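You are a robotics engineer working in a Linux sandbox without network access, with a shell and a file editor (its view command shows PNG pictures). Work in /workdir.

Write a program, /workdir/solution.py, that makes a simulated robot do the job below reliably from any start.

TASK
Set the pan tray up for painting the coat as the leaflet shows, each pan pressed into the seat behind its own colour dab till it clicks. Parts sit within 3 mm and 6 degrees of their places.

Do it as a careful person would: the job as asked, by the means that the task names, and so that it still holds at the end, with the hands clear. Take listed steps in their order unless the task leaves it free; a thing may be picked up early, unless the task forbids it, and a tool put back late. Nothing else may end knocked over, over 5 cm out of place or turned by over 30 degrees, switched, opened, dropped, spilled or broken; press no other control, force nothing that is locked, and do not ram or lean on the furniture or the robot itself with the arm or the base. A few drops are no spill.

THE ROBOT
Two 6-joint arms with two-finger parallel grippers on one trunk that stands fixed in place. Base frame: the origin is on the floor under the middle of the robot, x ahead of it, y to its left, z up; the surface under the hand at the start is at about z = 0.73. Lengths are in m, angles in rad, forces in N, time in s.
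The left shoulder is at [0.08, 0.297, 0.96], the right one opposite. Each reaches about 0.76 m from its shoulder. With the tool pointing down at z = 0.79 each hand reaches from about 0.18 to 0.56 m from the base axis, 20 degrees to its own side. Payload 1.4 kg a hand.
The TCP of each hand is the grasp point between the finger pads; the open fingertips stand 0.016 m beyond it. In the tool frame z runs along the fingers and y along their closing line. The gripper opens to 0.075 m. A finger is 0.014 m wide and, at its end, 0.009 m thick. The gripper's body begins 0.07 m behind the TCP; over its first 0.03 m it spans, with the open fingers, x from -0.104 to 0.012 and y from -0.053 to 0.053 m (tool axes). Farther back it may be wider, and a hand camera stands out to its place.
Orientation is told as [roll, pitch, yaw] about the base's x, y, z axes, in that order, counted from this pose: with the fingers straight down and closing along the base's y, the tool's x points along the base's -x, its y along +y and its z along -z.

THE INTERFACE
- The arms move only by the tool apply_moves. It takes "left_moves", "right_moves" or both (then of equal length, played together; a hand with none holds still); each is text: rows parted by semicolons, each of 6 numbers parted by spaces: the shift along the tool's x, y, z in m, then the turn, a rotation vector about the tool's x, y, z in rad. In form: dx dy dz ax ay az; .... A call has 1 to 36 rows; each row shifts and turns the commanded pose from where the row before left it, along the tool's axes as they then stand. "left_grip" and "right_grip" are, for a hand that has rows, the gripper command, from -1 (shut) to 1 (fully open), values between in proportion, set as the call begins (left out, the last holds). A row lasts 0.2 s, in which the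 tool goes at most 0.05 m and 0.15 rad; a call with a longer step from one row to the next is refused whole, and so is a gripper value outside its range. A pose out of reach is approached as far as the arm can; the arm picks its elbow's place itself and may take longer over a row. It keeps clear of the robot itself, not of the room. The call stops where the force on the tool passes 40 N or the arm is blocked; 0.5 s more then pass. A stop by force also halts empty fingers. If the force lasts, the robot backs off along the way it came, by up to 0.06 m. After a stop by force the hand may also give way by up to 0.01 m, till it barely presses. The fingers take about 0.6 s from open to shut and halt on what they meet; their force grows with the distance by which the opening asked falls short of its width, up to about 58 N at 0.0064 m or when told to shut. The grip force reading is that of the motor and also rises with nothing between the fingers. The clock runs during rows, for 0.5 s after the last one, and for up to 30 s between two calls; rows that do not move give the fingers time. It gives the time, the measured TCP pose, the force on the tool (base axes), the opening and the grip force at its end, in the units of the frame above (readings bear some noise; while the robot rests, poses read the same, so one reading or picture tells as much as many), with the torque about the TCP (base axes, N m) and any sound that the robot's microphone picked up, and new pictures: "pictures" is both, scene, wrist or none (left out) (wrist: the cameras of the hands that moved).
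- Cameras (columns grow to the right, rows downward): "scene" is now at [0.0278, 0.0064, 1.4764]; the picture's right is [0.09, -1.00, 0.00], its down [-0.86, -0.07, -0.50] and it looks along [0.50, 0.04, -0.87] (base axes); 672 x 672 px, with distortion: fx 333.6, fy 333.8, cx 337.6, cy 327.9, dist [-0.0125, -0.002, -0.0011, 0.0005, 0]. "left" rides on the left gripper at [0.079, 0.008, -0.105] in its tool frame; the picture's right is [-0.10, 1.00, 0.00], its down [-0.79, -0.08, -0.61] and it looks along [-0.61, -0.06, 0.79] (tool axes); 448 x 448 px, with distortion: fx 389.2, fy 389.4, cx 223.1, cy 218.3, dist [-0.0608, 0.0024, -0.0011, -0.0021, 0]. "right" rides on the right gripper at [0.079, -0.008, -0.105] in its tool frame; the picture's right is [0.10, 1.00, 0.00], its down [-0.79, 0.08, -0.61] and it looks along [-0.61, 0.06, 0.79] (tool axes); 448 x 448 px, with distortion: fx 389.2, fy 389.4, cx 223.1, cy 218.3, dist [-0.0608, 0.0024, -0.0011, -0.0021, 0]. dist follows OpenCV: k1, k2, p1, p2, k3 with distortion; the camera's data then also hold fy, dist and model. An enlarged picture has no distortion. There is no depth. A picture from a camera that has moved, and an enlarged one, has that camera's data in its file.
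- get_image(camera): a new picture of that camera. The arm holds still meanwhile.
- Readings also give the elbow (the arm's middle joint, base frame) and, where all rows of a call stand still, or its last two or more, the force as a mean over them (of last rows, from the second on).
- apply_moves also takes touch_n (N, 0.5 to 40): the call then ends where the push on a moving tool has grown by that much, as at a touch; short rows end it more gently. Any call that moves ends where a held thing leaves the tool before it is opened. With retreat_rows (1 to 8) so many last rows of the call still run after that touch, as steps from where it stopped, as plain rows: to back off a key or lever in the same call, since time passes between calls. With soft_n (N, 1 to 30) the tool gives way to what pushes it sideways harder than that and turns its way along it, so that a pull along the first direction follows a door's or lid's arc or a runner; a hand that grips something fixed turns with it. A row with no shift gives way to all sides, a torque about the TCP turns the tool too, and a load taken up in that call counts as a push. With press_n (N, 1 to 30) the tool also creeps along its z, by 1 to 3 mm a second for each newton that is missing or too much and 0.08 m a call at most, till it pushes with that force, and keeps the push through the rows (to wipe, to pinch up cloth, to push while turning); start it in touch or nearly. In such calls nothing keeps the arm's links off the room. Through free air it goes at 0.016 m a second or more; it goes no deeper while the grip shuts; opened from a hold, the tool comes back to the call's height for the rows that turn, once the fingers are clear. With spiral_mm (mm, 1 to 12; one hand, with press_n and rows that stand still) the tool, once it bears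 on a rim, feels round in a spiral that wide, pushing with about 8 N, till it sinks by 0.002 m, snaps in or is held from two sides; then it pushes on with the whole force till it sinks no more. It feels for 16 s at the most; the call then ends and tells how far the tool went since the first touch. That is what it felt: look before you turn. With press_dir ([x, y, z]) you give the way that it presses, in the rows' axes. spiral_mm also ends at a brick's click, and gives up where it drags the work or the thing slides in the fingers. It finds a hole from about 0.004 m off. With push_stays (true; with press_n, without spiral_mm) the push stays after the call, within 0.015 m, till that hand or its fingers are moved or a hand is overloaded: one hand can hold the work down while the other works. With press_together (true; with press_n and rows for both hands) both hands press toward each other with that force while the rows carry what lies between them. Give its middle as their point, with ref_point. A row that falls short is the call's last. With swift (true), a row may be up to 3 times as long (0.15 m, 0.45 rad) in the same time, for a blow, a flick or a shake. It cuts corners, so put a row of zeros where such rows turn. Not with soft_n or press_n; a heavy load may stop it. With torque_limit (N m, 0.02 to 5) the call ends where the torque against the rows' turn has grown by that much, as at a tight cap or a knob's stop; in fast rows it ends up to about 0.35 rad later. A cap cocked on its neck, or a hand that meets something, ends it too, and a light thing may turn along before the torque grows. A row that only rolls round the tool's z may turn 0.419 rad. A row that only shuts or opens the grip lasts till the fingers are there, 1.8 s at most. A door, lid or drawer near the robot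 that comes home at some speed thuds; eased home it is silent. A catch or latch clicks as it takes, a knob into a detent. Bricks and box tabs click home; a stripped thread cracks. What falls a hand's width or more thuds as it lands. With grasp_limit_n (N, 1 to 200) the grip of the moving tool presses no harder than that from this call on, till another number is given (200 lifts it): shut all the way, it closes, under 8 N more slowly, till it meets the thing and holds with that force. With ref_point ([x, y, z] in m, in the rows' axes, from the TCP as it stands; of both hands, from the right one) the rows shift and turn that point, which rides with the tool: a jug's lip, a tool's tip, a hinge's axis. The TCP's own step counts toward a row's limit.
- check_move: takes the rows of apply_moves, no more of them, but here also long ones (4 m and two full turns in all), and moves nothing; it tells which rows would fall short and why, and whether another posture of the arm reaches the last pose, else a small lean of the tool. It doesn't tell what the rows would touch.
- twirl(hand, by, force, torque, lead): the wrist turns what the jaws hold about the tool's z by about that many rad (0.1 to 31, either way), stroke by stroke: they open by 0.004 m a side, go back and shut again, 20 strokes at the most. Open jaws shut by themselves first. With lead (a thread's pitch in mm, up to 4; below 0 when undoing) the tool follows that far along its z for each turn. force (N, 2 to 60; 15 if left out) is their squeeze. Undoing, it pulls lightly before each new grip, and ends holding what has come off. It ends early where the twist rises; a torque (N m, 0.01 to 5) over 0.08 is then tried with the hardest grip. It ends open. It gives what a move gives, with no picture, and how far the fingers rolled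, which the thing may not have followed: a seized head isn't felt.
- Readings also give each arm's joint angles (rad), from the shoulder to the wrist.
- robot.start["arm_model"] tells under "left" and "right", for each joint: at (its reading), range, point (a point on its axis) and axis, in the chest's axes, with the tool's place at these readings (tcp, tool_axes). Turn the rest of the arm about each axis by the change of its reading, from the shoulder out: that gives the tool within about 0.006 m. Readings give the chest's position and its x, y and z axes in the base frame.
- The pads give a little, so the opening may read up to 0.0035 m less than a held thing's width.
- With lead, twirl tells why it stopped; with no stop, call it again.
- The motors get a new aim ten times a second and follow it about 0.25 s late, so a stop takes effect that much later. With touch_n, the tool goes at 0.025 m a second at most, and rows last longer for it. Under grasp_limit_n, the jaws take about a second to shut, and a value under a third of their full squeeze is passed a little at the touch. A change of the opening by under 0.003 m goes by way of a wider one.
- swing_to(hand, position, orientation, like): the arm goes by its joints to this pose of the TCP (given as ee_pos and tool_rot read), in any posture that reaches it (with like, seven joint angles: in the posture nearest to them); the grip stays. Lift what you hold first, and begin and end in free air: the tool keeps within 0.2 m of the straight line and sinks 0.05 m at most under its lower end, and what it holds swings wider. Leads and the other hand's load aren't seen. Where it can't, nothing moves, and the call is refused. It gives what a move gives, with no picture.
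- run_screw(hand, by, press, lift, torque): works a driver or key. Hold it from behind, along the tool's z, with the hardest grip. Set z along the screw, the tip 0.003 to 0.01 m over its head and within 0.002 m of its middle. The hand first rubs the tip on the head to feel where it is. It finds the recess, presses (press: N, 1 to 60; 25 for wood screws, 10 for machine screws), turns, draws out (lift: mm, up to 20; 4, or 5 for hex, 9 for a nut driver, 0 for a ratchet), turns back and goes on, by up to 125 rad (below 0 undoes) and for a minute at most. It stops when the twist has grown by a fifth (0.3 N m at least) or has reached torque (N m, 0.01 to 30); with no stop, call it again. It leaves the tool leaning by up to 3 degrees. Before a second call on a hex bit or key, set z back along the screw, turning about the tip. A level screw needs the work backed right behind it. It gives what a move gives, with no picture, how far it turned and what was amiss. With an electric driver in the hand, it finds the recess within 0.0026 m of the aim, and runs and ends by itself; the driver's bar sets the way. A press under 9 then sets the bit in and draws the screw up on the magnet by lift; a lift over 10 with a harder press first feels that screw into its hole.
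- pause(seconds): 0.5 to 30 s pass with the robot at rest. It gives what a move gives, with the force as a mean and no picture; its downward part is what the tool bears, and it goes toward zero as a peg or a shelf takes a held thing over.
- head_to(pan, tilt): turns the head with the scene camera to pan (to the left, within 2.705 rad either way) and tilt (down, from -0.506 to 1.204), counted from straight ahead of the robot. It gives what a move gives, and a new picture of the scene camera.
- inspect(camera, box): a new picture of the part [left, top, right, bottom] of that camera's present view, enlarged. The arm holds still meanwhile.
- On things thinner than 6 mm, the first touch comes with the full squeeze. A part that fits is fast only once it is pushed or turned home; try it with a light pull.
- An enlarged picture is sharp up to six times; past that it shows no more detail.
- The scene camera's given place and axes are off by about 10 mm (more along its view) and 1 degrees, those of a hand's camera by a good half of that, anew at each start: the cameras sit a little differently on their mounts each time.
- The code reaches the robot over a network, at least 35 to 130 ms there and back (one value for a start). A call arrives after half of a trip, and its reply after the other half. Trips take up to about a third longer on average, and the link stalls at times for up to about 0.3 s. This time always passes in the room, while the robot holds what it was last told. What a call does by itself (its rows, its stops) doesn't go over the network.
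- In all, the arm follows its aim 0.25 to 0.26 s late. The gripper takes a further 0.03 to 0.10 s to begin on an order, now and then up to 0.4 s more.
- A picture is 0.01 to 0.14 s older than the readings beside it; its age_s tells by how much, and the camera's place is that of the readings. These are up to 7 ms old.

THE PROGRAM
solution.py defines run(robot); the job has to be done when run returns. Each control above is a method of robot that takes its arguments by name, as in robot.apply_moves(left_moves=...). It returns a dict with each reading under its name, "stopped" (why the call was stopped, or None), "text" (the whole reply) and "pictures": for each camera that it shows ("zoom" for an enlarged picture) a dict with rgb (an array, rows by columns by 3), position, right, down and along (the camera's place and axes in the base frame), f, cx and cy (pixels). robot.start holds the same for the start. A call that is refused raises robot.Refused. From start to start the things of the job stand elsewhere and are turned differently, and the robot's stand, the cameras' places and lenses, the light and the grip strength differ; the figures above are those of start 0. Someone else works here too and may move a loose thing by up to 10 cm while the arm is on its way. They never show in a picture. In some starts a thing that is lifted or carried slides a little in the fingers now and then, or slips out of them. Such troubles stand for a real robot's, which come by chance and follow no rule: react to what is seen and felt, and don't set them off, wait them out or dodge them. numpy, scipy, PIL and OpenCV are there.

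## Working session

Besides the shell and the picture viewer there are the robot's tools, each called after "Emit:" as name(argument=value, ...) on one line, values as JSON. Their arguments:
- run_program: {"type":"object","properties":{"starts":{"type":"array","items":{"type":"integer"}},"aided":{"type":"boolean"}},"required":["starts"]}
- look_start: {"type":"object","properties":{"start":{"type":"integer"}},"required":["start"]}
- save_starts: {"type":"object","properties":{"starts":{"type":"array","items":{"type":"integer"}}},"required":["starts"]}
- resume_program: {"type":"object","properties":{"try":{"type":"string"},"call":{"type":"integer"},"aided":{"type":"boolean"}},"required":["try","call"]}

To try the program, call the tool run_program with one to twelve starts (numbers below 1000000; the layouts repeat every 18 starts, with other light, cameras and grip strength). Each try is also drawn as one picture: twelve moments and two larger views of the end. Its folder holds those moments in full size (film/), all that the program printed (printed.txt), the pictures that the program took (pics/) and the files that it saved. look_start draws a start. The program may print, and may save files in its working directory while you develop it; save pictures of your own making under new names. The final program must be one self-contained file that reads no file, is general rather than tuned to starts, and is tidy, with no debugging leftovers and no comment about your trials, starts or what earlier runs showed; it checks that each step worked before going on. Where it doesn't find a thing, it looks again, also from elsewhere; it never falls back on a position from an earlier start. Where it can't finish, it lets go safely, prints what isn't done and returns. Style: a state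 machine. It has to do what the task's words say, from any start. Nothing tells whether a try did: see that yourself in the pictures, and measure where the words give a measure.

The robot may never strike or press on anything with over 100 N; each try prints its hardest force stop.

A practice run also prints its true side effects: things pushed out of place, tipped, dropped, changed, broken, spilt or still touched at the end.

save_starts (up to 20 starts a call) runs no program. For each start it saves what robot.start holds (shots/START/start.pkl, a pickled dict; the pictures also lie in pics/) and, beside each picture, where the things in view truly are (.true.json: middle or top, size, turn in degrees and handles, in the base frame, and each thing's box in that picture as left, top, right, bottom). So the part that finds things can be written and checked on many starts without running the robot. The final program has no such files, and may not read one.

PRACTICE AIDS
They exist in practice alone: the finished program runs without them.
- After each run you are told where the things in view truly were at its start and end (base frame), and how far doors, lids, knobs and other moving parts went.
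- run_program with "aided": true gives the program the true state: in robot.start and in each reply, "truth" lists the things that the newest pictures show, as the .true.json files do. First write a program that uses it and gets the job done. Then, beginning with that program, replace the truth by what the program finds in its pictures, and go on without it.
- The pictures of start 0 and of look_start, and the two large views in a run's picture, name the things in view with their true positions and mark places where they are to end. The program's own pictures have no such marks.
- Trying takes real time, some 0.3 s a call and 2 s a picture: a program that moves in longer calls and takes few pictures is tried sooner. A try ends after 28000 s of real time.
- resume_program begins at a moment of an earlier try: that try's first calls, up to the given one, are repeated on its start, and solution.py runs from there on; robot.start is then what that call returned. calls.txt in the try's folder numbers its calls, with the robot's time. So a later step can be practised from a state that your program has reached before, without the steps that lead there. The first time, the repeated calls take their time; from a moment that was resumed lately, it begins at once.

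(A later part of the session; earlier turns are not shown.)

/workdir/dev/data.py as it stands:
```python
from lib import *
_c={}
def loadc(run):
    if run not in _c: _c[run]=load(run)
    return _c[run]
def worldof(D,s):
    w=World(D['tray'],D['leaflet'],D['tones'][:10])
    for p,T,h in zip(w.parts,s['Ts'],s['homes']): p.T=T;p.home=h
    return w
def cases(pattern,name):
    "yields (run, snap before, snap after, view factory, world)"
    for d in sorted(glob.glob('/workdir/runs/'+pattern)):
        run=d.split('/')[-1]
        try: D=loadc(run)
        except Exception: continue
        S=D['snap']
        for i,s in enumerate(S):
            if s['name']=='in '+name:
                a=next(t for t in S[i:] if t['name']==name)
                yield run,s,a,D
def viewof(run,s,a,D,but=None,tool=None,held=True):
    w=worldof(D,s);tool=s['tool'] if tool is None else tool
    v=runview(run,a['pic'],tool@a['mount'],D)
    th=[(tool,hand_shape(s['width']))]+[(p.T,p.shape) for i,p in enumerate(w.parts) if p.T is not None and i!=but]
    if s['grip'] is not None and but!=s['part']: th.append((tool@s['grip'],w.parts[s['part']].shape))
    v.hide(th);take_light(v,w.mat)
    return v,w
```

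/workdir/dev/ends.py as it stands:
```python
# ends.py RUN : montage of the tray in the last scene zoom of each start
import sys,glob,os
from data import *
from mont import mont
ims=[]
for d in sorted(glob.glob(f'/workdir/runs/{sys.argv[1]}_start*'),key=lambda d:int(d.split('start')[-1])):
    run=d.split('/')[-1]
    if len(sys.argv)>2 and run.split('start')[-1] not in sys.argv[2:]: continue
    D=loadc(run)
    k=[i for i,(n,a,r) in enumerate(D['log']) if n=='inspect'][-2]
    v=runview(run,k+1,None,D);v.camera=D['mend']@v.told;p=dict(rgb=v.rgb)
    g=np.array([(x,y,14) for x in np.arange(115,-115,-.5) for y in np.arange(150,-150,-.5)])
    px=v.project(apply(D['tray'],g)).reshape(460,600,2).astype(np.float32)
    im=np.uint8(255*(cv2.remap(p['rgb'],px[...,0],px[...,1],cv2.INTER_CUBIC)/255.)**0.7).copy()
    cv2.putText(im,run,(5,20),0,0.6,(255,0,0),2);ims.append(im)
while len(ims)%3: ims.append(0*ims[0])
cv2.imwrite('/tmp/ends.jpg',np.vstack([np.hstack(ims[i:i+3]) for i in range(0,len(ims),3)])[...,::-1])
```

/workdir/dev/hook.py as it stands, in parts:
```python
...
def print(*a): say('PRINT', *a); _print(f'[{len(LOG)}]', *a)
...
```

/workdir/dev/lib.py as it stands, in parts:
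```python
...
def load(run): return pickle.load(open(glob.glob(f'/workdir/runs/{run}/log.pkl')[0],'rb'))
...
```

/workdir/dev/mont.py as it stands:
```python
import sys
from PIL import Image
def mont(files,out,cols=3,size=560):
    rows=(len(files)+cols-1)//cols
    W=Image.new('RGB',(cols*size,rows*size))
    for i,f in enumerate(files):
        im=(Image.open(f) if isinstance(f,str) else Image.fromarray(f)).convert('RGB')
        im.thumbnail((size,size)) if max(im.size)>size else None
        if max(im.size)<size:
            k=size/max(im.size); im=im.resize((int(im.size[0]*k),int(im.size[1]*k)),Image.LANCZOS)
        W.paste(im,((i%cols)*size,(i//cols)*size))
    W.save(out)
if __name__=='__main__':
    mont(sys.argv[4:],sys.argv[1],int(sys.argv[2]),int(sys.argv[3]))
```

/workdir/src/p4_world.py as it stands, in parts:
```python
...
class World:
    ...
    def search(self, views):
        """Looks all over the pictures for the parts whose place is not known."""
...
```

View /tmp/ends.jpg

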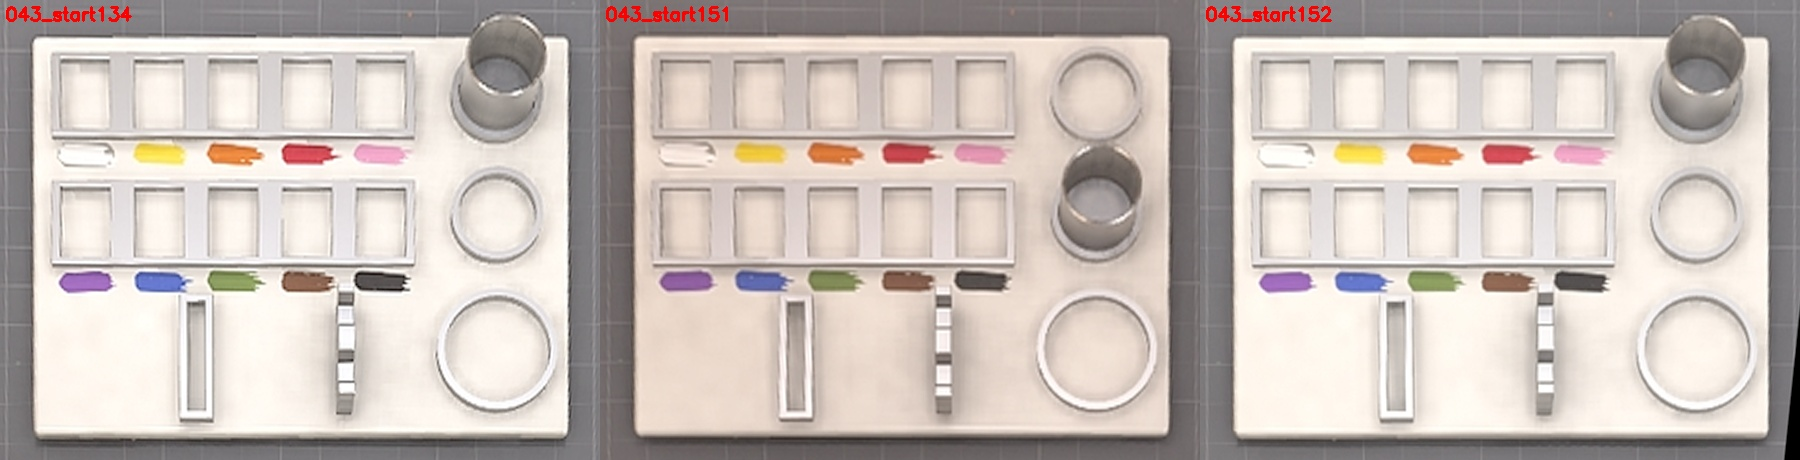

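Emit:
run_program(starts=[160,161,162,163,164,165,166,167,168,169,170,171])

```text
start 160: the program ran to its end; ended at 1154 s after 691 calls; force stops 0; side effects: none; picture: runs/044_start160/film.png
truly, at the start (base frame, m): steel dipper middle [0.494, -0.216, 0.753], turned -74.0 degrees; steel dipper middle [0.383, -0.444, 0.745], turned -27.0 degrees; mixing dish middle [0.265, -0.057, 0.746], turned -22.0 degrees; black brush rest middle [0.552, -0.455, 0.742], turned -148.0 degrees; blue sable brush middle [0.326, -0.272, 0.751], turned -180.0 degrees; yellow sable brush middle [0.386, -0.272, 0.751], turned -180.0 degrees; olive green pan middle [0.32, 0.285, 0.745], turned -90.0 degrees; ultramarine blue pan middle [0.32, 0.227, 0.745], turned -90.0 degrees; lemon yellow pan middle [0.32, 0.169, 0.745], turned -90.0 degrees; crimson red pan middle [0.395, 0.285, 0.745], turned -90.0 degrees; chestnut orange pan middle [0.412, 0.223, 0.745], turned -159.0 degrees; rose pink pan middle [0.395, 0.169, 0.745], turned -90.0 degrees; white pan middle [0.47, 0.285, 0.745], turned -90.0 degrees; black pan middle [0.482, 0.223, 0.745], turned -167.0 degrees; violet pan middle [0.47, 0.169, 0.745], turned -90.0 degrees; umber brown pan middle [0.545, 0.285, 0.745], turned -90.0 degrees
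truly, at the end (base frame, m): steel dipper middle [0.519, -0.118, 0.764], turned -43.0 degrees; steel dipper middle [0.458, -0.118, 0.764], turned 31.0 degrees; mixing dish middle [0.391, -0.118, 0.758], turned 44.0 degrees; black brush rest middle [0.386, 0.033, 0.761], turned -90.0 degrees; blue sable brush middle [0.4, 0.005, 0.77], turned -179.0 degrees; yellow sable brush middle [0.372, 0.004, 0.77], turned -179.0 degrees; olive green pan middle [0.454, 0.014, 0.756], turned -90.0 degrees; ultramarine blue pan middle [0.454, 0.051, 0.756], turned -90.0 degrees; lemon yellow pan middle [0.518, 0.051, 0.756], turned -90.0 degrees; crimson red pan middle [0.518, -0.023, 0.756], turned 90.0 degrees; chestnut orange pan middle [0.518, 0.014, 0.756], turned -90.0 degrees; rose pink pan middle [0.518, -0.06, 0.756], turned -90.0 degrees; white pan middle [0.518, 0.088, 0.756], turned -90.0 degrees; black pan middle [0.454, -0.06, 0.756], turned -90.0 degrees; violet pan middle [0.454, 0.088, 0.756], turned -91.0 degrees; umber brown pan middle [0.454, -0.023, 0.756], turned -90.0 degrees
[514] mixing dish: it does not sit in its seat
real 2606 cpu 336 calls 691 catches 10 pops 0

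start 161: the program ran to its end; ended at 1174 s after 711 calls; force stops 0; side effects: none; picture: runs/044_start161/film.png
truly, at the start (base frame, m): steel dipper middle [0.456, -0.363, 0.753], turned 106.0 degrees; steel dipper middle [0.527, -0.332, 0.753], turned -87.0 degrees; mixing dish middle [0.664, -0.317, 0.739], turned 133.0 degrees; black brush rest middle [0.328, -0.149, 0.75], turned -167.0 degrees; blue sable brush middle [0.326, -0.272, 0.751], turned 180.0 degrees; yellow sable brush middle [0.386, -0.272, 0.751], turned 180.0 degrees; olive green pan middle [0.301, 0.269, 0.745], turned 84.0 degrees; ultramarine blue pan middle [0.32, 0.227, 0.745], turned -90.0 degrees; lemon yellow pan middle [0.32, 0.169, 0.745], turned -90.0 degrees; crimson red pan middle [0.395, 0.285, 0.745], turned -90.0 degrees; chestnut orange pan middle [0.401, 0.214, 0.745], turned 104.0 degrees; rose pink pan middle [0.395, 0.169, 0.745], turned -90.0 degrees; white pan middle [0.47, 0.285, 0.745], turned -90.0 degrees; black pan middle [0.47, 0.227, 0.745], turned -90.0 degrees; violet pan middle [0.47, 0.169, 0.745], turned -90.0 degrees; umber brown pan middle [0.545, 0.285, 0.745], turned -90.0 degrees
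truly, at the end (base frame, m): steel dipper middle [0.459, -0.117, 0.764], turned -75.0 degrees; steel dipper middle [0.519, -0.118, 0.764], turned -88.0 degrees; mixing dish middle [0.39, -0.117, 0.758], turned 102.0 degrees; black brush rest middle [0.386, 0.032, 0.761], turned 90.0 degrees; blue sable brush middle [0.4, 0.005, 0.77], turned -179.0 degrees; yellow sable brush middle [0.372, 0.005, 0.77], turned -179.0 degrees; olive green pan middle [0.454, 0.014, 0.756], turned 90.0 degrees; ultramarine blue pan middle [0.454, 0.051, 0.756], turned -91.0 degrees; lemon yellow pan middle [0.518, 0.051, 0.756], turned -90.0 degrees; crimson red pan middle [0.518, -0.023, 0.756], turned -90.0 degrees; chestnut orange pan middle [0.518, 0.014, 0.756], turned 90.0 degrees; rose pink pan middle [0.518, -0.06, 0.756], turned -90.0 degrees; white pan middle [0.518, 0.088, 0.756], turned -90.0 degrees; black pan middle [0.454, -0.06, 0.756], turned -90.0 degrees; violet pan middle [0.454, 0.088, 0.756], turned -91.0 degrees; umber brown pan middle [0.454, -0.023, 0.756], turned -90.0 degrees
[194] pan 4 of the back row: the right hand does not get to its aim
real 2614 cpu 311 calls 711 catches 10 pops 1

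start 162: the program ran to its end; ended at 1022 s after 624 calls; force stops 0; side effects: none; picture: runs/044_start162/film.png
truly, at the start (base frame, m): steel dipper middle [0.466, -0.22, 0.753], turned 25.0 degrees; mixing dish middle [0.535, -0.164, 0.747], turned -10.0 degrees; black brush rest middle [0.279, -0.041, 0.75], turned -45.0 degrees; blue sable brush middle [0.326, -0.222, 0.751], turned -180.0 degrees; yellow sable brush middle [0.386, -0.222, 0.751], turned -180.0 degrees; olive green pan middle [0.32, 0.335, 0.745], turned -90.0 degrees; ultramarine blue pan middle [0.32, 0.277, 0.745], turned -90.0 degrees; lemon yellow pan middle [0.32, 0.219, 0.745], turned -90.0 degrees; crimson red pan middle [0.395, 0.335, 0.745], turned -90.0 degrees; chestnut orange pan middle [0.395, 0.277, 0.745], turned -90.0 degrees; rose pink pan middle [0.395, 0.219, 0.745], turned -90.0 degrees; white pan middle [0.47, 0.335, 0.745], turned -90.0 degrees; black pan middle [0.47, 0.277, 0.745], turned -90.0 degrees; violet pan middle [0.463, 0.201, 0.745], turned -112.0 degrees; umber brown pan middle [0.545, 0.335, 0.745], turned -90.0 degrees; pan tray middle [0.45, 0.03, 0.755], turned -90.0 degrees
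truly, at the end (base frame, m): steel dipper middle [0.458, -0.068, 0.764], turned -14.0 degrees; steel dipper middle [0.518, -0.067, 0.764], turned 10.0 degrees; mixing dish middle [0.39, -0.068, 0.758], turned -3.0 degrees; black brush rest middle [0.387, 0.083, 0.761], turned -90.0 degrees; blue sable brush middle [0.4, 0.055, 0.77], turned -180.0 degrees; yellow sable brush middle [0.372, 0.054, 0.77], turned -180.0 degrees; olive green pan middle [0.454, 0.064, 0.756], turned 90.0 degrees; ultramarine blue pan middle [0.454, 0.101, 0.756], turned -90.0 degrees; lemon yellow pan middle [0.518, 0.101, 0.756], turned -90.0 degrees; crimson red pan middle [0.518, 0.027, 0.756], turned -90.0 degrees; chestnut orange pan middle [0.518, 0.064, 0.756], turned -90.0 degrees; rose pink pan middle [0.518, -0.01, 0.756], turned 90.0 degrees; white pan middle [0.518, 0.138, 0.756], turned -90.0 degrees; black pan middle [0.454, -0.01, 0.756], turned -90.0 degrees; violet pan middle [0.454, 0.138, 0.756], turned -90.0 degrees; umber brown pan middle [0.454, 0.027, 0.756], turned 90.0 degrees
[577] yellow brush: it does not sit in its seat
real 2281 cpu 227 calls 624 catches 10 pops 0

start 163: the program ran to its end; ended at 1125 s after 678 calls; force stops 0; side effects: none; picture: runs/044_start163/film.png
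truly, at the start (base frame, m): steel dipper middle [0.751, -0.311, 0.745], turned -162.0 degrees; mixing dish middle [0.357, -0.064, 0.744], turned -125.0 degrees; black brush rest middle [0.685, -0.03, 0.75], turned 156.0 degrees; blue sable brush middle [0.426, -0.222, 0.751], turned -180.0 degrees; yellow sable brush middle [0.486, -0.222, 0.751], turned -180.0 degrees; olive green pan middle [0.44, 0.335, 0.745], turned -94.0 degrees; ultramarine blue pan middle [0.42, 0.277, 0.745], turned -90.0 degrees; lemon yellow pan middle [0.42, 0.219, 0.745], turned -90.0 degrees; crimson red pan middle [0.495, 0.335, 0.745], turned -90.0 degrees; chestnut orange pan middle [0.495, 0.277, 0.745], turned -90.0 degrees; rose pink pan middle [0.495, 0.219, 0.745], turned -90.0 degrees; white pan middle [0.59, 0.335, 0.745], turned 177.0 degrees; black pan middle [0.57, 0.277, 0.745], turned -90.0 degrees; violet pan middle [0.57, 0.219, 0.745], turned -90.0 degrees; umber brown pan middle [0.642, 0.352, 0.745], turned 84.0 degrees; pan tray work mat middle [0.54, 0.03, 0.742], turned -90.0 degrees
truly, at the end (base frame, m): steel dipper middle [0.619, -0.067, 0.764], turned 60.0 degrees; steel dipper middle [0.559, -0.068, 0.764], turned -28.0 degrees; mixing dish middle [0.491, -0.068, 0.758], turned -70.0 degrees; black brush rest middle [0.487, 0.083, 0.761], turned 90.0 degrees; blue sable brush middle [0.501, 0.055, 0.77], turned -1.0 degrees; yellow sable brush middle [0.473, 0.055, 0.77], turned -178.0 degrees; olive green pan middle [0.554, 0.064, 0.756], turned -90.0 degrees; ultramarine blue pan middle [0.554, 0.101, 0.756], turned -90.0 degrees; lemon yellow pan middle [0.618, 0.101, 0.756], turned -90.0 degrees; crimson red pan middle [0.618, 0.027, 0.756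], turned -90.0 degrees; chestnut orange pan middle [0.618, 0.064, 0.756], turned -90.0 degrees; rose pink pan middle [0.618, -0.01, 0.756], turned 90.0 degrees; white pan middle [0.618, 0.138, 0.756], turned -90.0 degrees; black pan middle [0.554, -0.01, 0.756], turned 90.0 degrees; violet pan middle [0.554, 0.138, 0.756], turned -90.0 degrees; umber brown pan middle [0.554, 0.027, 0.756], turned 90.0 degrees
[166] pan 4 of the back row: it sits badly in the fingers
real 2419 cpu 254 calls 678 catches 10 pops 0

start 164: the program ran to its end; ended at 1058 s after 663 calls; force stops 0; side effects: none; picture: runs/044_start164/film.png
truly, at the start (base frame, m): steel dipper middle [0.495, -0.137, 0.753], turned -16.0 degrees; mixing dish middle [0.34, 0.191, 0.747], turned -50.0 degrees; blue sable brush middle [0.376, -0.122, 0.751], turned 180.0 degrees; yellow sable brush middle [0.436, -0.122, 0.751], turned 180.0 degrees; olive green pan middle [0.37, 0.435, 0.745], turned -90.0 degrees; ultramarine blue pan middle [0.37, 0.377, 0.745], turned -90.0 degrees; lemon yellow pan middle [0.37, 0.319, 0.745], turned -90.0 degrees; crimson red pan middle [0.445, 0.435, 0.745], turned -90.0 degrees; chestnut orange pan middle [0.445, 0.377, 0.745], turned -90.0 degrees; rose pink pan middle [0.445, 0.319, 0.745], turned -90.0 degrees; black pan middle [0.52, 0.377, 0.745], turned -90.0 degrees; violet pan middle [0.52, 0.319, 0.745], turned -90.0 degrees; umber brown pan middle [0.582, 0.419, 0.745], turned 150.0 degrees; pan tray work mat middle [0.49, 0.13, 0.742], turned -90.0 degrees; pan tray middle [0.5, 0.13, 0.755], turned -90.0 degrees
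truly, at the end (base frame, m): steel dipper middle [0.569, 0.032, 0.764], turned 71.0 degrees; steel dipper middle [0.508, 0.032, 0.764], turned -56.0 degrees; mixing dish middle [0.44, 0.031, 0.758], turned -94.0 degrees; black brush rest middle [0.436, 0.182, 0.761], turned -90.0 degrees; blue sable brush middle [0.451, 0.155, 0.77], turned -180.0 degrees; yellow sable brush middle [0.423, 0.153, 0.77], turned 180.0 degrees; olive green pan middle [0.504, 0.164, 0.756], turned 90.0 degrees; ultramarine blue pan middle [0.504, 0.201, 0.756], turned 90.0 degrees; lemon yellow pan middle [0.568, 0.201, 0.756], turned -90.0 degrees; crimson red pan middle [0.568, 0.127, 0.756], turned -90.0 degrees; chestnut orange pan middle [0.568, 0.164, 0.756], turned -90.0 degrees; rose pink pan middle [0.568, 0.09, 0.756], turned -90.0 degrees; white pan middle [0.568, 0.238, 0.756], turned -90.0 degrees; black pan middle [0.504, 0.09, 0.756], turned 90.0 degrees; violet pan middle [0.504, 0.238, 0.756], turned -90.0 degrees; umber brown pan middle [0.504, 0.127, 0.756], turned 90.0 degrees
[626] yellow brush: it does not sit in its seat
real 2328 cpu 223 calls 663 catches 10 pops 0

start 165: the program ran to its end; ended at 1034 s after 632 calls; force stops 0; side effects: none; picture: runs/044_start165/film.png
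truly, at the start (base frame, m): steel dipper middle [0.633, -0.122, 0.753], turned 88.0 degrees; steel dipper middle [0.702, -0.243, 0.753], turned -10.0 degrees; mixing dish middle [0.358, -0.127, 0.744], turned 162.0 degrees; black brush rest middle [0.569, -0.309, 0.742], turned -178.0 degrees; blue sable brush middle [0.426, -0.172, 0.751], turned -180.0 degrees; yellow sable brush middle [0.486, -0.172, 0.751], turned -180.0 degrees; olive green pan middle [0.42, 0.385, 0.745], turned -90.0 degrees; ultramarine blue pan middle [0.42, 0.327, 0.745], turned -90.0 degrees; lemon yellow pan middle [0.42, 0.269, 0.745], turned -90.0 degrees; crimson red pan middle [0.495, 0.385, 0.745], turned -90.0 degrees; chestnut orange pan middle [0.478, 0.331, 0.745], turned -11.0 degrees; rose pink pan middle [0.495, 0.269, 0.745], turned -90.0 degrees; white pan middle [0.582, 0.373, 0.745], turned -134.0 degrees; black pan middle [0.57, 0.327, 0.745], turned -90.0 degrees; violet pan middle [0.57, 0.269, 0.745], turned -90.0 degrees; umber brown pan middle [0.645, 0.385, 0.745], turned -90.0 degrees
truly, at the end (base frame, m): steel dipper middle [0.619, -0.017, 0.764], turned 120.0 degrees; steel dipper middle [0.559, -0.017, 0.764], turned 7.0 degrees; mixing dish middle [0.491, -0.017, 0.758], turned -118.0 degrees; black brush rest middle [0.486, 0.133, 0.761], turned -90.0 degrees; blue sable brush middle [0.501, 0.104, 0.77], turned 0.0 degrees; yellow sable brush middle [0.473, 0.105, 0.77], turned 0.0 degrees; olive green pan middle [0.554, 0.114, 0.756], turned -90.0 degrees; ultramarine blue pan middle [0.554, 0.151, 0.756], turned -90.0 degrees; lemon yellow pan middle [0.618, 0.151, 0.756], turned -90.0 degrees; crimson red pan middle [0.618, 0.077, 0.756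], turned -90.0 degrees; chestnut orange pan middle [0.618, 0.114, 0.756], turned -90.0 degrees; rose pink pan middle [0.619, 0.04, 0.756], turned -90.0 degrees; white pan middle [0.618, 0.188, 0.756], turned -90.0 degrees; black pan middle [0.555, 0.04, 0.756], turned -90.0 degrees; violet pan middle [0.554, 0.188, 0.756], turned -90.0 degrees; umber brown pan middle [0.554, 0.077, 0.756], turned -90.0 degrees
[541] blue brush: it does not sit in its seat
real 2358 cpu 286 calls 632 catches 10 pops 0

start 166: the program ran to its end; ended at 1300 s after 749 calls; force stops 0; side effects: none; picture: runs/044_start166/film.png
truly, at the start (base frame, m): mixing dish middle [0.577, -0.28, 0.747], turned -4.0 degrees; black brush rest middle [0.408, -0.086, 0.75], turned -52.0 degrees; blue sable brush middle [0.426, -0.272, 0.751], turned -180.0 degrees; yellow sable brush middle [0.486, -0.272, 0.751], turned -180.0 degrees; olive green pan middle [0.42, 0.285, 0.745], turned -90.0 degrees; ultramarine blue pan middle [0.42, 0.227, 0.745], turned -90.0 degrees; lemon yellow pan middle [0.407, 0.17, 0.745], turned -169.0 degrees; crimson red pan middle [0.495, 0.285, 0.745], turned -90.0 degrees; chestnut orange pan middle [0.495, 0.227, 0.745], turned -90.0 degrees; rose pink pan middle [0.51, 0.162, 0.745], turned -157.0 degrees; white pan middle [0.57, 0.285, 0.745], turned -90.0 degrees; black pan middle [0.57, 0.227, 0.745], turned -90.0 degrees; violet pan middle [0.584, 0.162, 0.745], turned -49.0 degrees; umber brown pan middle [0.655, 0.269, 0.745], turned -76.0 degrees; pan tray work mat middle [0.54, -0.02, 0.742], turned -90.0 degrees; pan tray middle [0.55, -0.02, 0.755], turned -90.0 degrees
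truly, at the end (base frame, m): steel dipper middle [0.619, -0.118, 0.764], turned -39.0 degrees; steel dipper middle [0.559, -0.118, 0.764], turned -76.0 degrees; mixing dish middle [0.491, -0.118, 0.758], turned 8.0 degrees; black brush rest middle [0.487, 0.032, 0.761], turned 90.0 degrees; blue sable brush middle [0.5, 0.004, 0.77], turned -1.0 degrees; yellow sable brush middle [0.473, 0.005, 0.77], turned -174.0 degrees; olive green pan middle [0.554, 0.014, 0.756], turned -90.0 degrees; ultramarine blue pan middle [0.554, 0.051, 0.756], turned -90.0 degrees; lemon yellow pan middle [0.618, 0.051, 0.756], turned -90.0 degrees; crimson red pan middle [0.618, -0.023, 0.756], turned 90.0 degrees; chestnut orange pan middle [0.618, 0.014, 0.756], turned -90.0 degrees; rose pink pan middle [0.618, -0.06, 0.756], turned 90.0 degrees; white pan middle [0.618, 0.088, 0.756], turned -90.0 degrees; black pan middle [0.554, -0.06, 0.756], turned -90.0 degrees; violet pan middle [0.554, 0.088, 0.756], turned -90.0 degrees; umber brown pan middle [0.554, -0.023, 0.756], turned -90.0 degrees
real 2686 cpu 323 calls 749 catches 10 pops 3

start 167: the program ran to its end; ended at 1103 s after 703 calls; force stops 0; side effects: none; picture: runs/044_start167/film.png
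truly, at the start (base frame, m): steel dipper middle [0.363, -0.085, 0.751], turned -172.0 degrees; steel dipper middle [0.767, -0.237, 0.745], turned 2.0 degrees; mixing dish middle [0.586, -0.115, 0.747], turned -40.0 degrees; blue sable brush middle [0.426, -0.172, 0.751], turned 180.0 degrees; yellow sable brush middle [0.486, -0.172, 0.751], turned 180.0 degrees; olive green pan middle [0.42, 0.385, 0.745], turned -90.0 degrees; ultramarine blue pan middle [0.419, 0.336, 0.745], turned 31.0 degrees; lemon yellow pan middle [0.42, 0.269, 0.745], turned -90.0 degrees; crimson red pan middle [0.495, 0.385, 0.745], turned -90.0 degrees; chestnut orange pan middle [0.495, 0.327, 0.745], turned -90.0 degrees; rose pink pan middle [0.495, 0.269, 0.745], turned -90.0 degrees; white pan middle [0.57, 0.385, 0.745], turned -90.0 degrees; black pan middle [0.585, 0.322, 0.745], turned 147.0 degrees; violet pan middle [0.57, 0.269, 0.745], turned -90.0 degrees; umber brown pan middle [0.657, 0.397, 0.745], turned -26.0 degrees; pan tray work mat middle [0.54, 0.08, 0.742], turned -90.0 degrees
truly, at the end (base frame, m): steel dipper middle [0.559, -0.018, 0.764], turned 86.0 degrees; steel dipper middle [0.619, -0.018, 0.764], turned 80.0 degrees; mixing dish middle [0.491, -0.018, 0.758], turned -8.0 degrees; black brush rest middle [0.487, 0.133, 0.761], turned -90.0 degrees; blue sable brush middle [0.5, 0.105, 0.77], turned -180.0 degrees; yellow sable brush middle [0.473, 0.105, 0.77], turned -1.0 degrees; olive green pan middle [0.555, 0.114, 0.756], turned -90.0 degrees; ultramarine blue pan middle [0.555, 0.151, 0.756], turned 90.0 degrees; lemon yellow pan middle [0.619, 0.151, 0.756], turned -91.0 degrees; crimson red pan middle [0.619, 0.077, 0.756], turned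 -90.0 degrees; chestnut orange pan middle [0.619, 0.114, 0.756], turned -90.0 degrees; rose pink pan middle [0.618, 0.04, 0.756], turned -90.0 degrees; white pan middle [0.619, 0.188, 0.756], turned -90.0 degrees; black pan middle [0.554, 0.04, 0.756], turned 90.0 degrees; violet pan middle [0.555, 0.188, 0.756], turned -90.0 degrees; umber brown pan middle [0.555, 0.077, 0.756], turned -90.0 degrees
[654] yellow brush: it does not sit in its seat
real 2511 cpu 266 calls 703 catches 10 pops 0

start 168: the program ran to its end; ended at 1051 s after 652 calls; force stops 0; side effects: none; picture: runs/044_start168/film.png
truly, at the start (base frame, m): steel dipper middle [0.327, -0.02, 0.753], turned 159.0 degrees; steel dipper middle [0.607, -0.123, 0.753], turned 18.0 degrees; mixing dish middle [0.309, -0.178, 0.745], turned 150.0 degrees; blue sable brush middle [0.376, -0.172, 0.751], turned 180.0 degrees; yellow sable brush middle [0.436, -0.172, 0.751], turned 180.0 degrees; olive green pan middle [0.37, 0.385, 0.745], turned -90.0 degrees; ultramarine blue pan middle [0.37, 0.327, 0.745], turned -90.0 degrees; lemon yellow pan middle [0.37, 0.269, 0.745], turned -90.0 degrees; crimson red pan middle [0.445, 0.385, 0.745], turned -90.0 degrees; chestnut orange pan middle [0.445, 0.327, 0.745], turned -90.0 degrees; rose pink pan middle [0.445, 0.269, 0.745], turned -90.0 degrees; white pan middle [0.52, 0.385, 0.745], turned -90.0 degrees; black pan middle [0.533, 0.34, 0.745], turned 92.0 degrees; violet pan middle [0.53, 0.255, 0.745], turned 43.0 degrees; umber brown pan middle [0.6, 0.365, 0.745], turned 120.0 degrees; pan tray work mat middle [0.49, 0.08, 0.742], turned -90.0 degrees
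truly, at the end (base frame, m): steel dipper middle [0.509, -0.018, 0.764], turned 68.0 degrees; steel dipper middle [0.569, -0.018, 0.764], turned 32.0 degrees; mixing dish middle [0.441, -0.018, 0.758], turned -133.0 degrees; black brush rest middle [0.437, 0.133, 0.761], turned 90.0 degrees; blue sable brush middle [0.451, 0.105, 0.77], turned -177.0 degrees; yellow sable brush middle [0.423, 0.105, 0.77], turned -1.0 degrees; olive green pan middle [0.504, 0.114, 0.756], turned 90.0 degrees; ultramarine blue pan middle [0.504, 0.151, 0.756], turned 90.0 degrees; lemon yellow pan middle [0.568, 0.151, 0.756], turned -90.0 degrees; crimson red pan middle [0.568, 0.077, 0.756], turned -90.0 degrees; chestnut orange pan middle [0.568, 0.114, 0.756], turned -90.0 degrees; rose pink pan middle [0.568, 0.04, 0.756], turned -90.0 degrees; white pan middle [0.568, 0.188, 0.756], turned -90.0 degrees; black pan middle [0.504, 0.04, 0.756], turned 90.0 degrees; violet pan middle [0.504, 0.188, 0.756], turned 90.0 degrees; umber brown pan middle [0.504, 0.077, 0.756], turned 90.0 degrees
[232] pan 3 of the front row: it is not where it was
real 2436 cpu 274 calls 652 catches 10 pops 0

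start 169: the program ran to its end; ended at 941 s after 541 calls; force stops 0; side effects: none; picture: runs/044_start169/film.png
truly, at the start (base frame, m): steel dipper middle [0.498, -0.336, 0.749], turned -67.0 degrees; steel dipper middle [0.493, -0.221, 0.753], turned 47.0 degrees; mixing dish middle [0.399, -0.184, 0.747], turned 64.0 degrees; black brush rest middle [0.294, -0.34, 0.746], turned 141.0 degrees; blue sable brush middle [0.276, -0.222, 0.751], turned -180.0 degrees; yellow sable brush middle [0.336, -0.222, 0.751], turned -180.0 degrees; olive green pan middle [0.27, 0.335, 0.745], turned -90.0 degrees; ultramarine blue pan middle [0.263, 0.288, 0.745], turned 127.0 degrees; lemon yellow pan middle [0.27, 0.219, 0.745], turned -90.0 degrees; crimson red pan middle [0.345, 0.335, 0.745], turned -90.0 degrees; chestnut orange pan middle [0.345, 0.277, 0.745], turned -90.0 degrees; rose pink pan middle [0.345, 0.219, 0.745], turned -90.0 degrees; white pan middle [0.42, 0.335, 0.745], turned -90.0 degrees; black pan middle [0.42, 0.277, 0.745], turned -90.0 degrees; violet pan middle [0.42, 0.219, 0.745], turned -90.0 degrees; umber brown pan middle [0.5, 0.353, 0.745], turned 51.0 degrees
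truly, at the end (base frame, m): steel dipper middle [0.408, -0.067, 0.764], turned 136.0 degrees; steel dipper middle [0.468, -0.067, 0.764], turned -88.0 degrees; mixing dish middle [0.34, -0.067, 0.758], turned 83.0 degrees; black brush rest middle [0.336, 0.083, 0.761], turned 90.0 degrees; blue sable brush middle [0.35, 0.054, 0.77], turned -179.0 degrees; yellow sable brush middle [0.322, 0.055, 0.77], turned -179.0 degrees; olive green pan middle [0.404, 0.064, 0.756], turned 90.0 degrees; ultramarine blue pan middle [0.404, 0.101, 0.756], turned 90.0 degrees; lemon yellow pan middle [0.468, 0.101, 0.756], turned -90.0 degrees; crimson red pan middle [0.468, 0.027, 0.756], turned 91.0 degrees; chestnut orange pan middle [0.468, 0.064, 0.756], turned -90.0 degrees; rose pink pan middle [0.468, -0.01, 0.756], turned -90.0 degrees; white pan middle [0.468, 0.138, 0.756], turned -90.0 degrees; black pan middle [0.404, -0.01, 0.756], turned -90.0 degrees; violet pan middle [0.404, 0.138, 0.756], turned -90.0 degrees; umber brown pan middle [0.404, 0.027, 0.756], turned 90.0 degrees
real 2113 cpu 248 calls 541 catches 10 pops 1

start 170: the program ran to its end; ended at 1161 s after 750 calls; force stops 0; side effects: none; picture: runs/044_start170/film.png
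truly, at the start (base frame, m): steel dipper middle [0.538, -0.38, 0.75], turned -131.0 degrees; steel dipper middle [0.293, -0.107, 0.753], turned 134.0 degrees; mixing dish middle [0.276, -0.194, 0.747], turned -170.0 degrees; black brush rest middle [0.453, -0.267, 0.75], turned 48.0 degrees; blue sable brush middle [0.326, -0.272, 0.751], turned 180.0 degrees; yellow sable brush middle [0.386, -0.272, 0.751], turned 180.0 degrees; olive green pan middle [0.32, 0.285, 0.745], turned -90.0 degrees; ultramarine blue pan middle [0.34, 0.239, 0.745], turned -22.0 degrees; lemon yellow pan middle [0.32, 0.169, 0.745], turned -90.0 degrees; crimson red pan middle [0.395, 0.285, 0.745], turned -90.0 degrees; chestnut orange pan middle [0.395, 0.227, 0.745], turned -90.0 degrees; rose pink pan middle [0.395, 0.169, 0.745], turned -90.0 degrees; white pan middle [0.453, 0.285, 0.745], turned -120.0 degrees; black pan middle [0.47, 0.227, 0.745], turned -90.0 degrees; violet pan middle [0.457, 0.163, 0.745], turned -40.0 degrees; umber brown pan middle [0.545, 0.285, 0.745], turned -90.0 degrees
truly, at the end (base frame, m): steel dipper middle [0.519, -0.117, 0.764], turned 61.0 degrees; steel dipper middle [0.459, -0.118, 0.764], turned 178.0 degrees; mixing dish middle [0.391, -0.118, 0.758], turned -42.0 degrees; black brush rest middle [0.386, 0.032, 0.761], turned 90.0 degrees; blue sable brush middle [0.4, 0.004, 0.77], turned -179.0 degrees; yellow sable brush middle [0.372, 0.005, 0.77], turned -179.0 degrees; olive green pan middle [0.454, 0.014, 0.756], turned -90.0 degrees; ultramarine blue pan middle [0.454, 0.051, 0.756], turned -90.0 degrees; lemon yellow pan middle [0.518, 0.051, 0.756], turned -90.0 degrees; crimson red pan middle [0.518, -0.023, 0.756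], turned 90.0 degrees; chestnut orange pan middle [0.518, 0.014, 0.756], turned -90.0 degrees; rose pink pan middle [0.518, -0.06, 0.756], turned 90.0 degrees; white pan middle [0.518, 0.088, 0.756], turned -90.0 degrees; black pan middle [0.454, -0.06, 0.756], turned -90.0 degrees; violet pan middle [0.454, 0.088, 0.756], turned -90.0 degrees; umber brown pan middle [0.454, -0.023, 0.756], turned -90.0 degrees
real 2526 cpu 229 calls 750 catches 10 pops 2

start 171: the program ran to its end; ended at 945 s after 591 calls; force stops 0; side effects: none; picture: runs/044_start171/film.png
truly, at the start (base frame, m): steel dipper middle [0.57, -0.277, 0.751], turned -136.0 degrees; mixing dish middle [0.514, -0.134, 0.747], turned -19.0 degrees; black brush rest middle [0.482, -0.264, 0.75], turned 12.0 degrees; blue sable brush middle [0.326, -0.172, 0.751], turned 180.0 degrees; yellow sable brush middle [0.386, -0.172, 0.751], turned 180.0 degrees; olive green pan middle [0.32, 0.385, 0.745], turned -90.0 degrees; ultramarine blue pan middle [0.32, 0.327, 0.745], turned -90.0 degrees; lemon yellow pan middle [0.32, 0.269, 0.745], turned -90.0 degrees; crimson red pan middle [0.395, 0.385, 0.745], turned -90.0 degrees; chestnut orange pan middle [0.395, 0.327, 0.745], turned -90.0 degrees; rose pink pan middle [0.41, 0.282, 0.745], turned 103.0 degrees; white pan middle [0.47, 0.385, 0.745], turned -90.0 degrees; black pan middle [0.484, 0.345, 0.745], turned 83.0 degrees; violet pan middle [0.47, 0.269, 0.745], turned -90.0 degrees; umber brown pan middle [0.545, 0.385, 0.745], turned -90.0 degrees; pan tray middle [0.45, 0.08, 0.755], turned -90.0 degrees
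truly, at the end (base frame, m): steel dipper middle [0.458, -0.017, 0.764], turned -33.0 degrees; steel dipper middle [0.518, -0.017, 0.764], turned -121.0 degrees; mixing dish middle [0.39, -0.017, 0.758], turned -10.0 degrees; black brush rest middle [0.387, 0.133, 0.761], turned -90.0 degrees; blue sable brush middle [0.401, 0.105, 0.77], turned -177.0 degrees; yellow sable brush middle [0.373, 0.105, 0.77], turned -179.0 degrees; olive green pan middle [0.454, 0.114, 0.756], turned 89.0 degrees; ultramarine blue pan middle [0.454, 0.151, 0.756], turned 90.0 degrees; lemon yellow pan middle [0.518, 0.151, 0.756], turned -90.0 degrees; crimson red pan middle [0.518, 0.077, 0.756], turned 90.0 degrees; chestnut orange pan middle [0.518, 0.114, 0.756], turned 90.0 degrees; rose pink pan middle [0.518, 0.04, 0.756], turned 90.0 degrees; white pan middle [0.518, 0.188, 0.756], turned 90.0 degrees; black pan middle [0.454, 0.04, 0.756], turned -90.0 degrees; violet pan middle [0.454, 0.188, 0.756], turned -90.0 degrees; umber brown pan middle [0.454, 0.077, 0.756], turned -90.0 degrees
real 2111 cpu 193 calls 591 catches 10 pops 0
```

```bash
cd /workdir; rm -rf /tmp/src_044; cp -r src /tmp/src_044; python3 dev/ends.py 044 160 161 162 163 164 165 166 167 168 169 170 171
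```

```text
(no output)
```

View /tmp/ends.jpg

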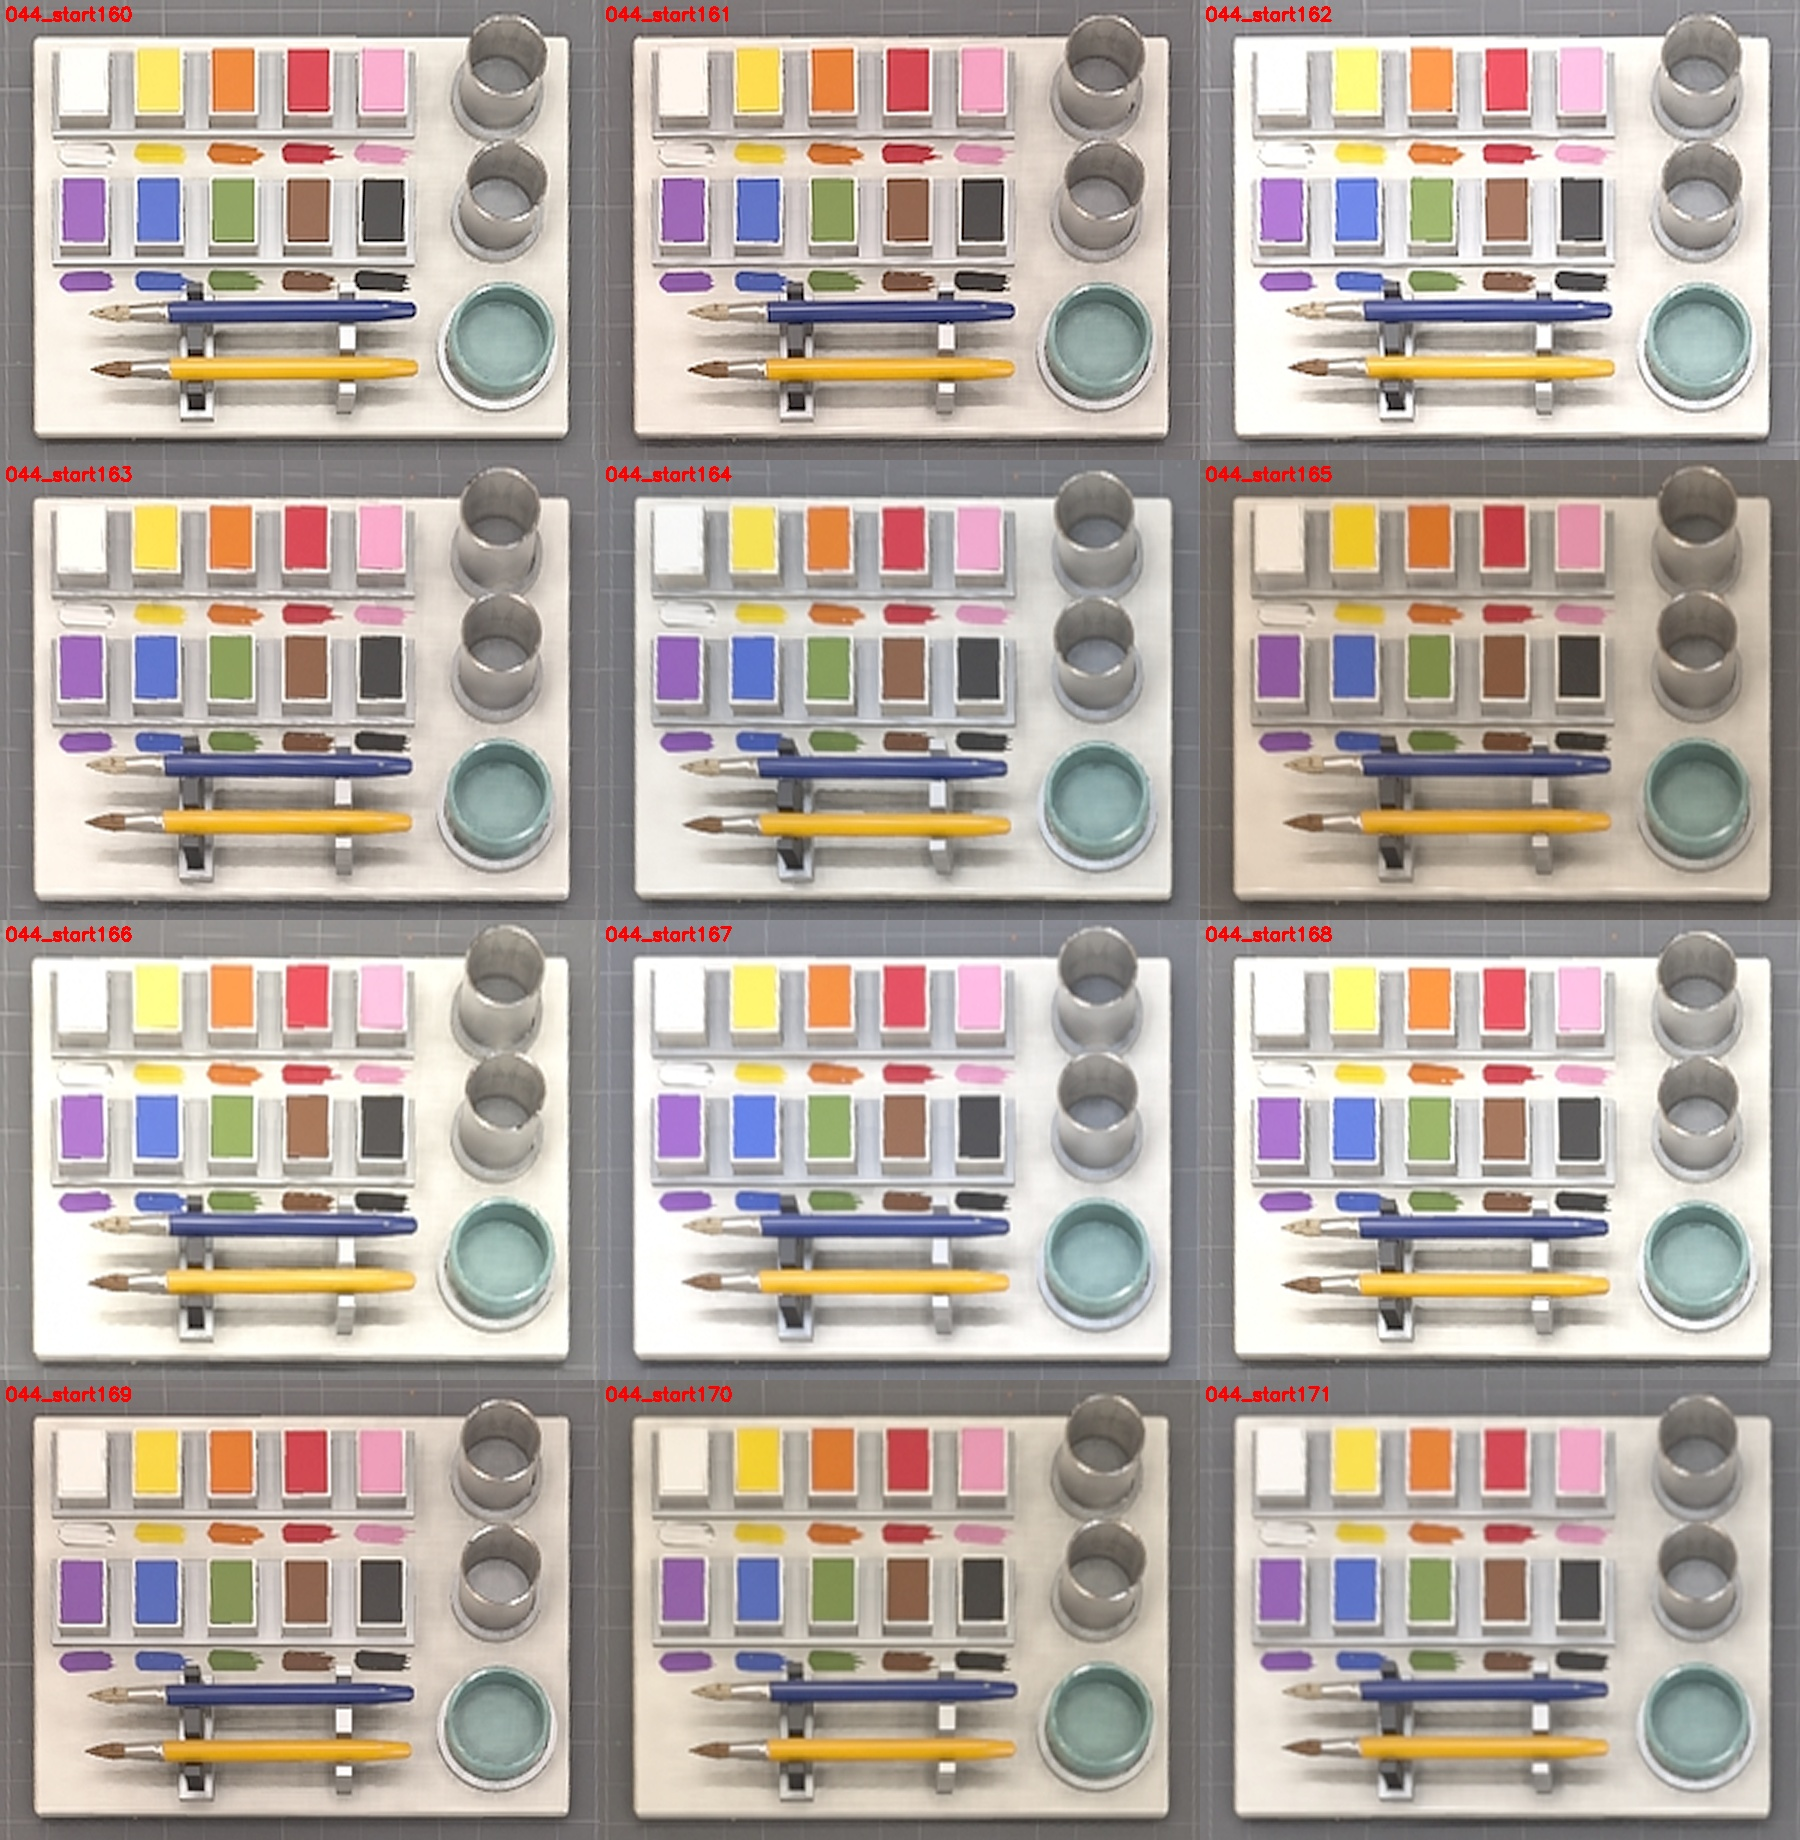

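```bash
cd /workdir/dev; python3 - <<'EOF'
from data import *
import re
for st in range(160,172):
    run=f'044_start{st}';D=load(run);tr=open(f'/workdir/runs/{run}/trace.txt').read().split('\n')
    heard=[(i+1,l[2].get('heard')) for i,l in enumerate(D['log']) if l[2].get('heard')]
    other=[h for h in heard if not re.search('snap',str(h[1])) or 'pop' in str(h[1])]
    for c,h in other:
        prev=[l for l in tr if l.startswith('[') and int(l[1:].split()[0])<c]
        cur=[l for l in prev if '==' in l][-1]
        print(st,c,str(h)[:70],'|',cur[:130]); 
        for l in prev[-2:]: print('        ',l[:150])
        k=D['log'][c-1][1]; print('         call',{a:(b if 'moves' not in a else len(b.split(';'))) for a,b in k.items()})
EOF
```

```text
161 349 pop | [329 t579.1] == pan 2 of the front row at [340. 229. 745.] tilt 1: left c3.4 w34/48 lean 1,0 slack 45,21 
         [348 t610.6]   sink 5 miss [ 0.7 -0.1 -0.9] lead [ 1.  -0.1 -0.3] Fz -0.3
         [348 t610.6]   pressed: clicked True eased False
         call {'left_moves': 1, 'left_grip': 0.22666666666666657}
166 61 pop | [37 t99.7] == pan 2 of the back row at [413. 159. 745.] tilt 0: left c26.5 w24/38 lean 40,40 slack 49,26 
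         [60 t136.6]   sink 8 miss [ 0.1 -0.  -0.1] lead [ 0.4 -0.1 -6.7] Fz 2.6
         [60 t136.6]   pressed: clicked True eased False
         call {'left_moves': 1, 'left_grip': -0.264}
166 253 pop | [230 t408.5] == pan 5 of the back row at [407. 127. 745.] tilt 1: right c26.5 w24/38 lean 40,40 slack 61,39 
         [251 t451.2]   sink 7 miss [-0.4  0.1 -0.6] lead [ 0.5  0.4 -2.6] Fz -0.2
         [251 t451.2]   pressed: clicked True eased False
         call {'right_moves': 6}
166 465 pop | [441 t732.5] == pan 5 of the front row at [407.  68. 745.] tilt 0: right c11.0 w34/48 lean 20,20 slack 26,13 
         [464 t789.6]   sink 8 miss [-0.5  0.2 -1.9] lead [ 0.1 -0.  -4.3] Fz 3.1
         [464 t789.6]   pressed: clicked True eased False
         call {'right_moves': 1, 'right_grip': 0.22666666666666657}
169 273 pop | [237 t436.0] == pan 4 of the front row at [495. 353. 745.] tilt 0: left c4.3 w24/38 lean 0,0 slack 36,34 
         [271 t482.9]   bearing 0.89 d [-0.2 -0.2  1.3 -0.1  0.1 -0. ] off [ 0.2 -0.4 -0.9 -0.3 -0.5 -0.1] lead [ -0.5   0.3 -19.5]
         [272 t485.4]   pressed: clicked False eased False
         call {'left_moves': 1, 'left_grip': -0.264}
170 165 pop | [121 t220.5] == pan 4 of the back row at [301.   5. 745.] tilt 0: right c8.8 w24/38 lean 20,20 slack 56,35 
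         [163 t280.0]   sink 2 miss [ 0.9  0.1 -1.1] lead [-3.5 -0.2 -7. ] Fz 1.5
         [163 t280.0]   pressed: clicked True eased True
         call {'right_moves': 6}
170 249 pop | [226 t377.3] == pan 5 of the back row at [301.   3. 745.] tilt 0: right c8.2 w24/38 lean 20,20 slack 55,52 
         [247 t414.7]   sink 6 miss [-0.3 -1.  -0.3] lead [ 1.2  0.8 -2.3] Fz 3.0
         [247 t414.7]   pressed: clicked True eased False
         call {'right_moves': 6}
```

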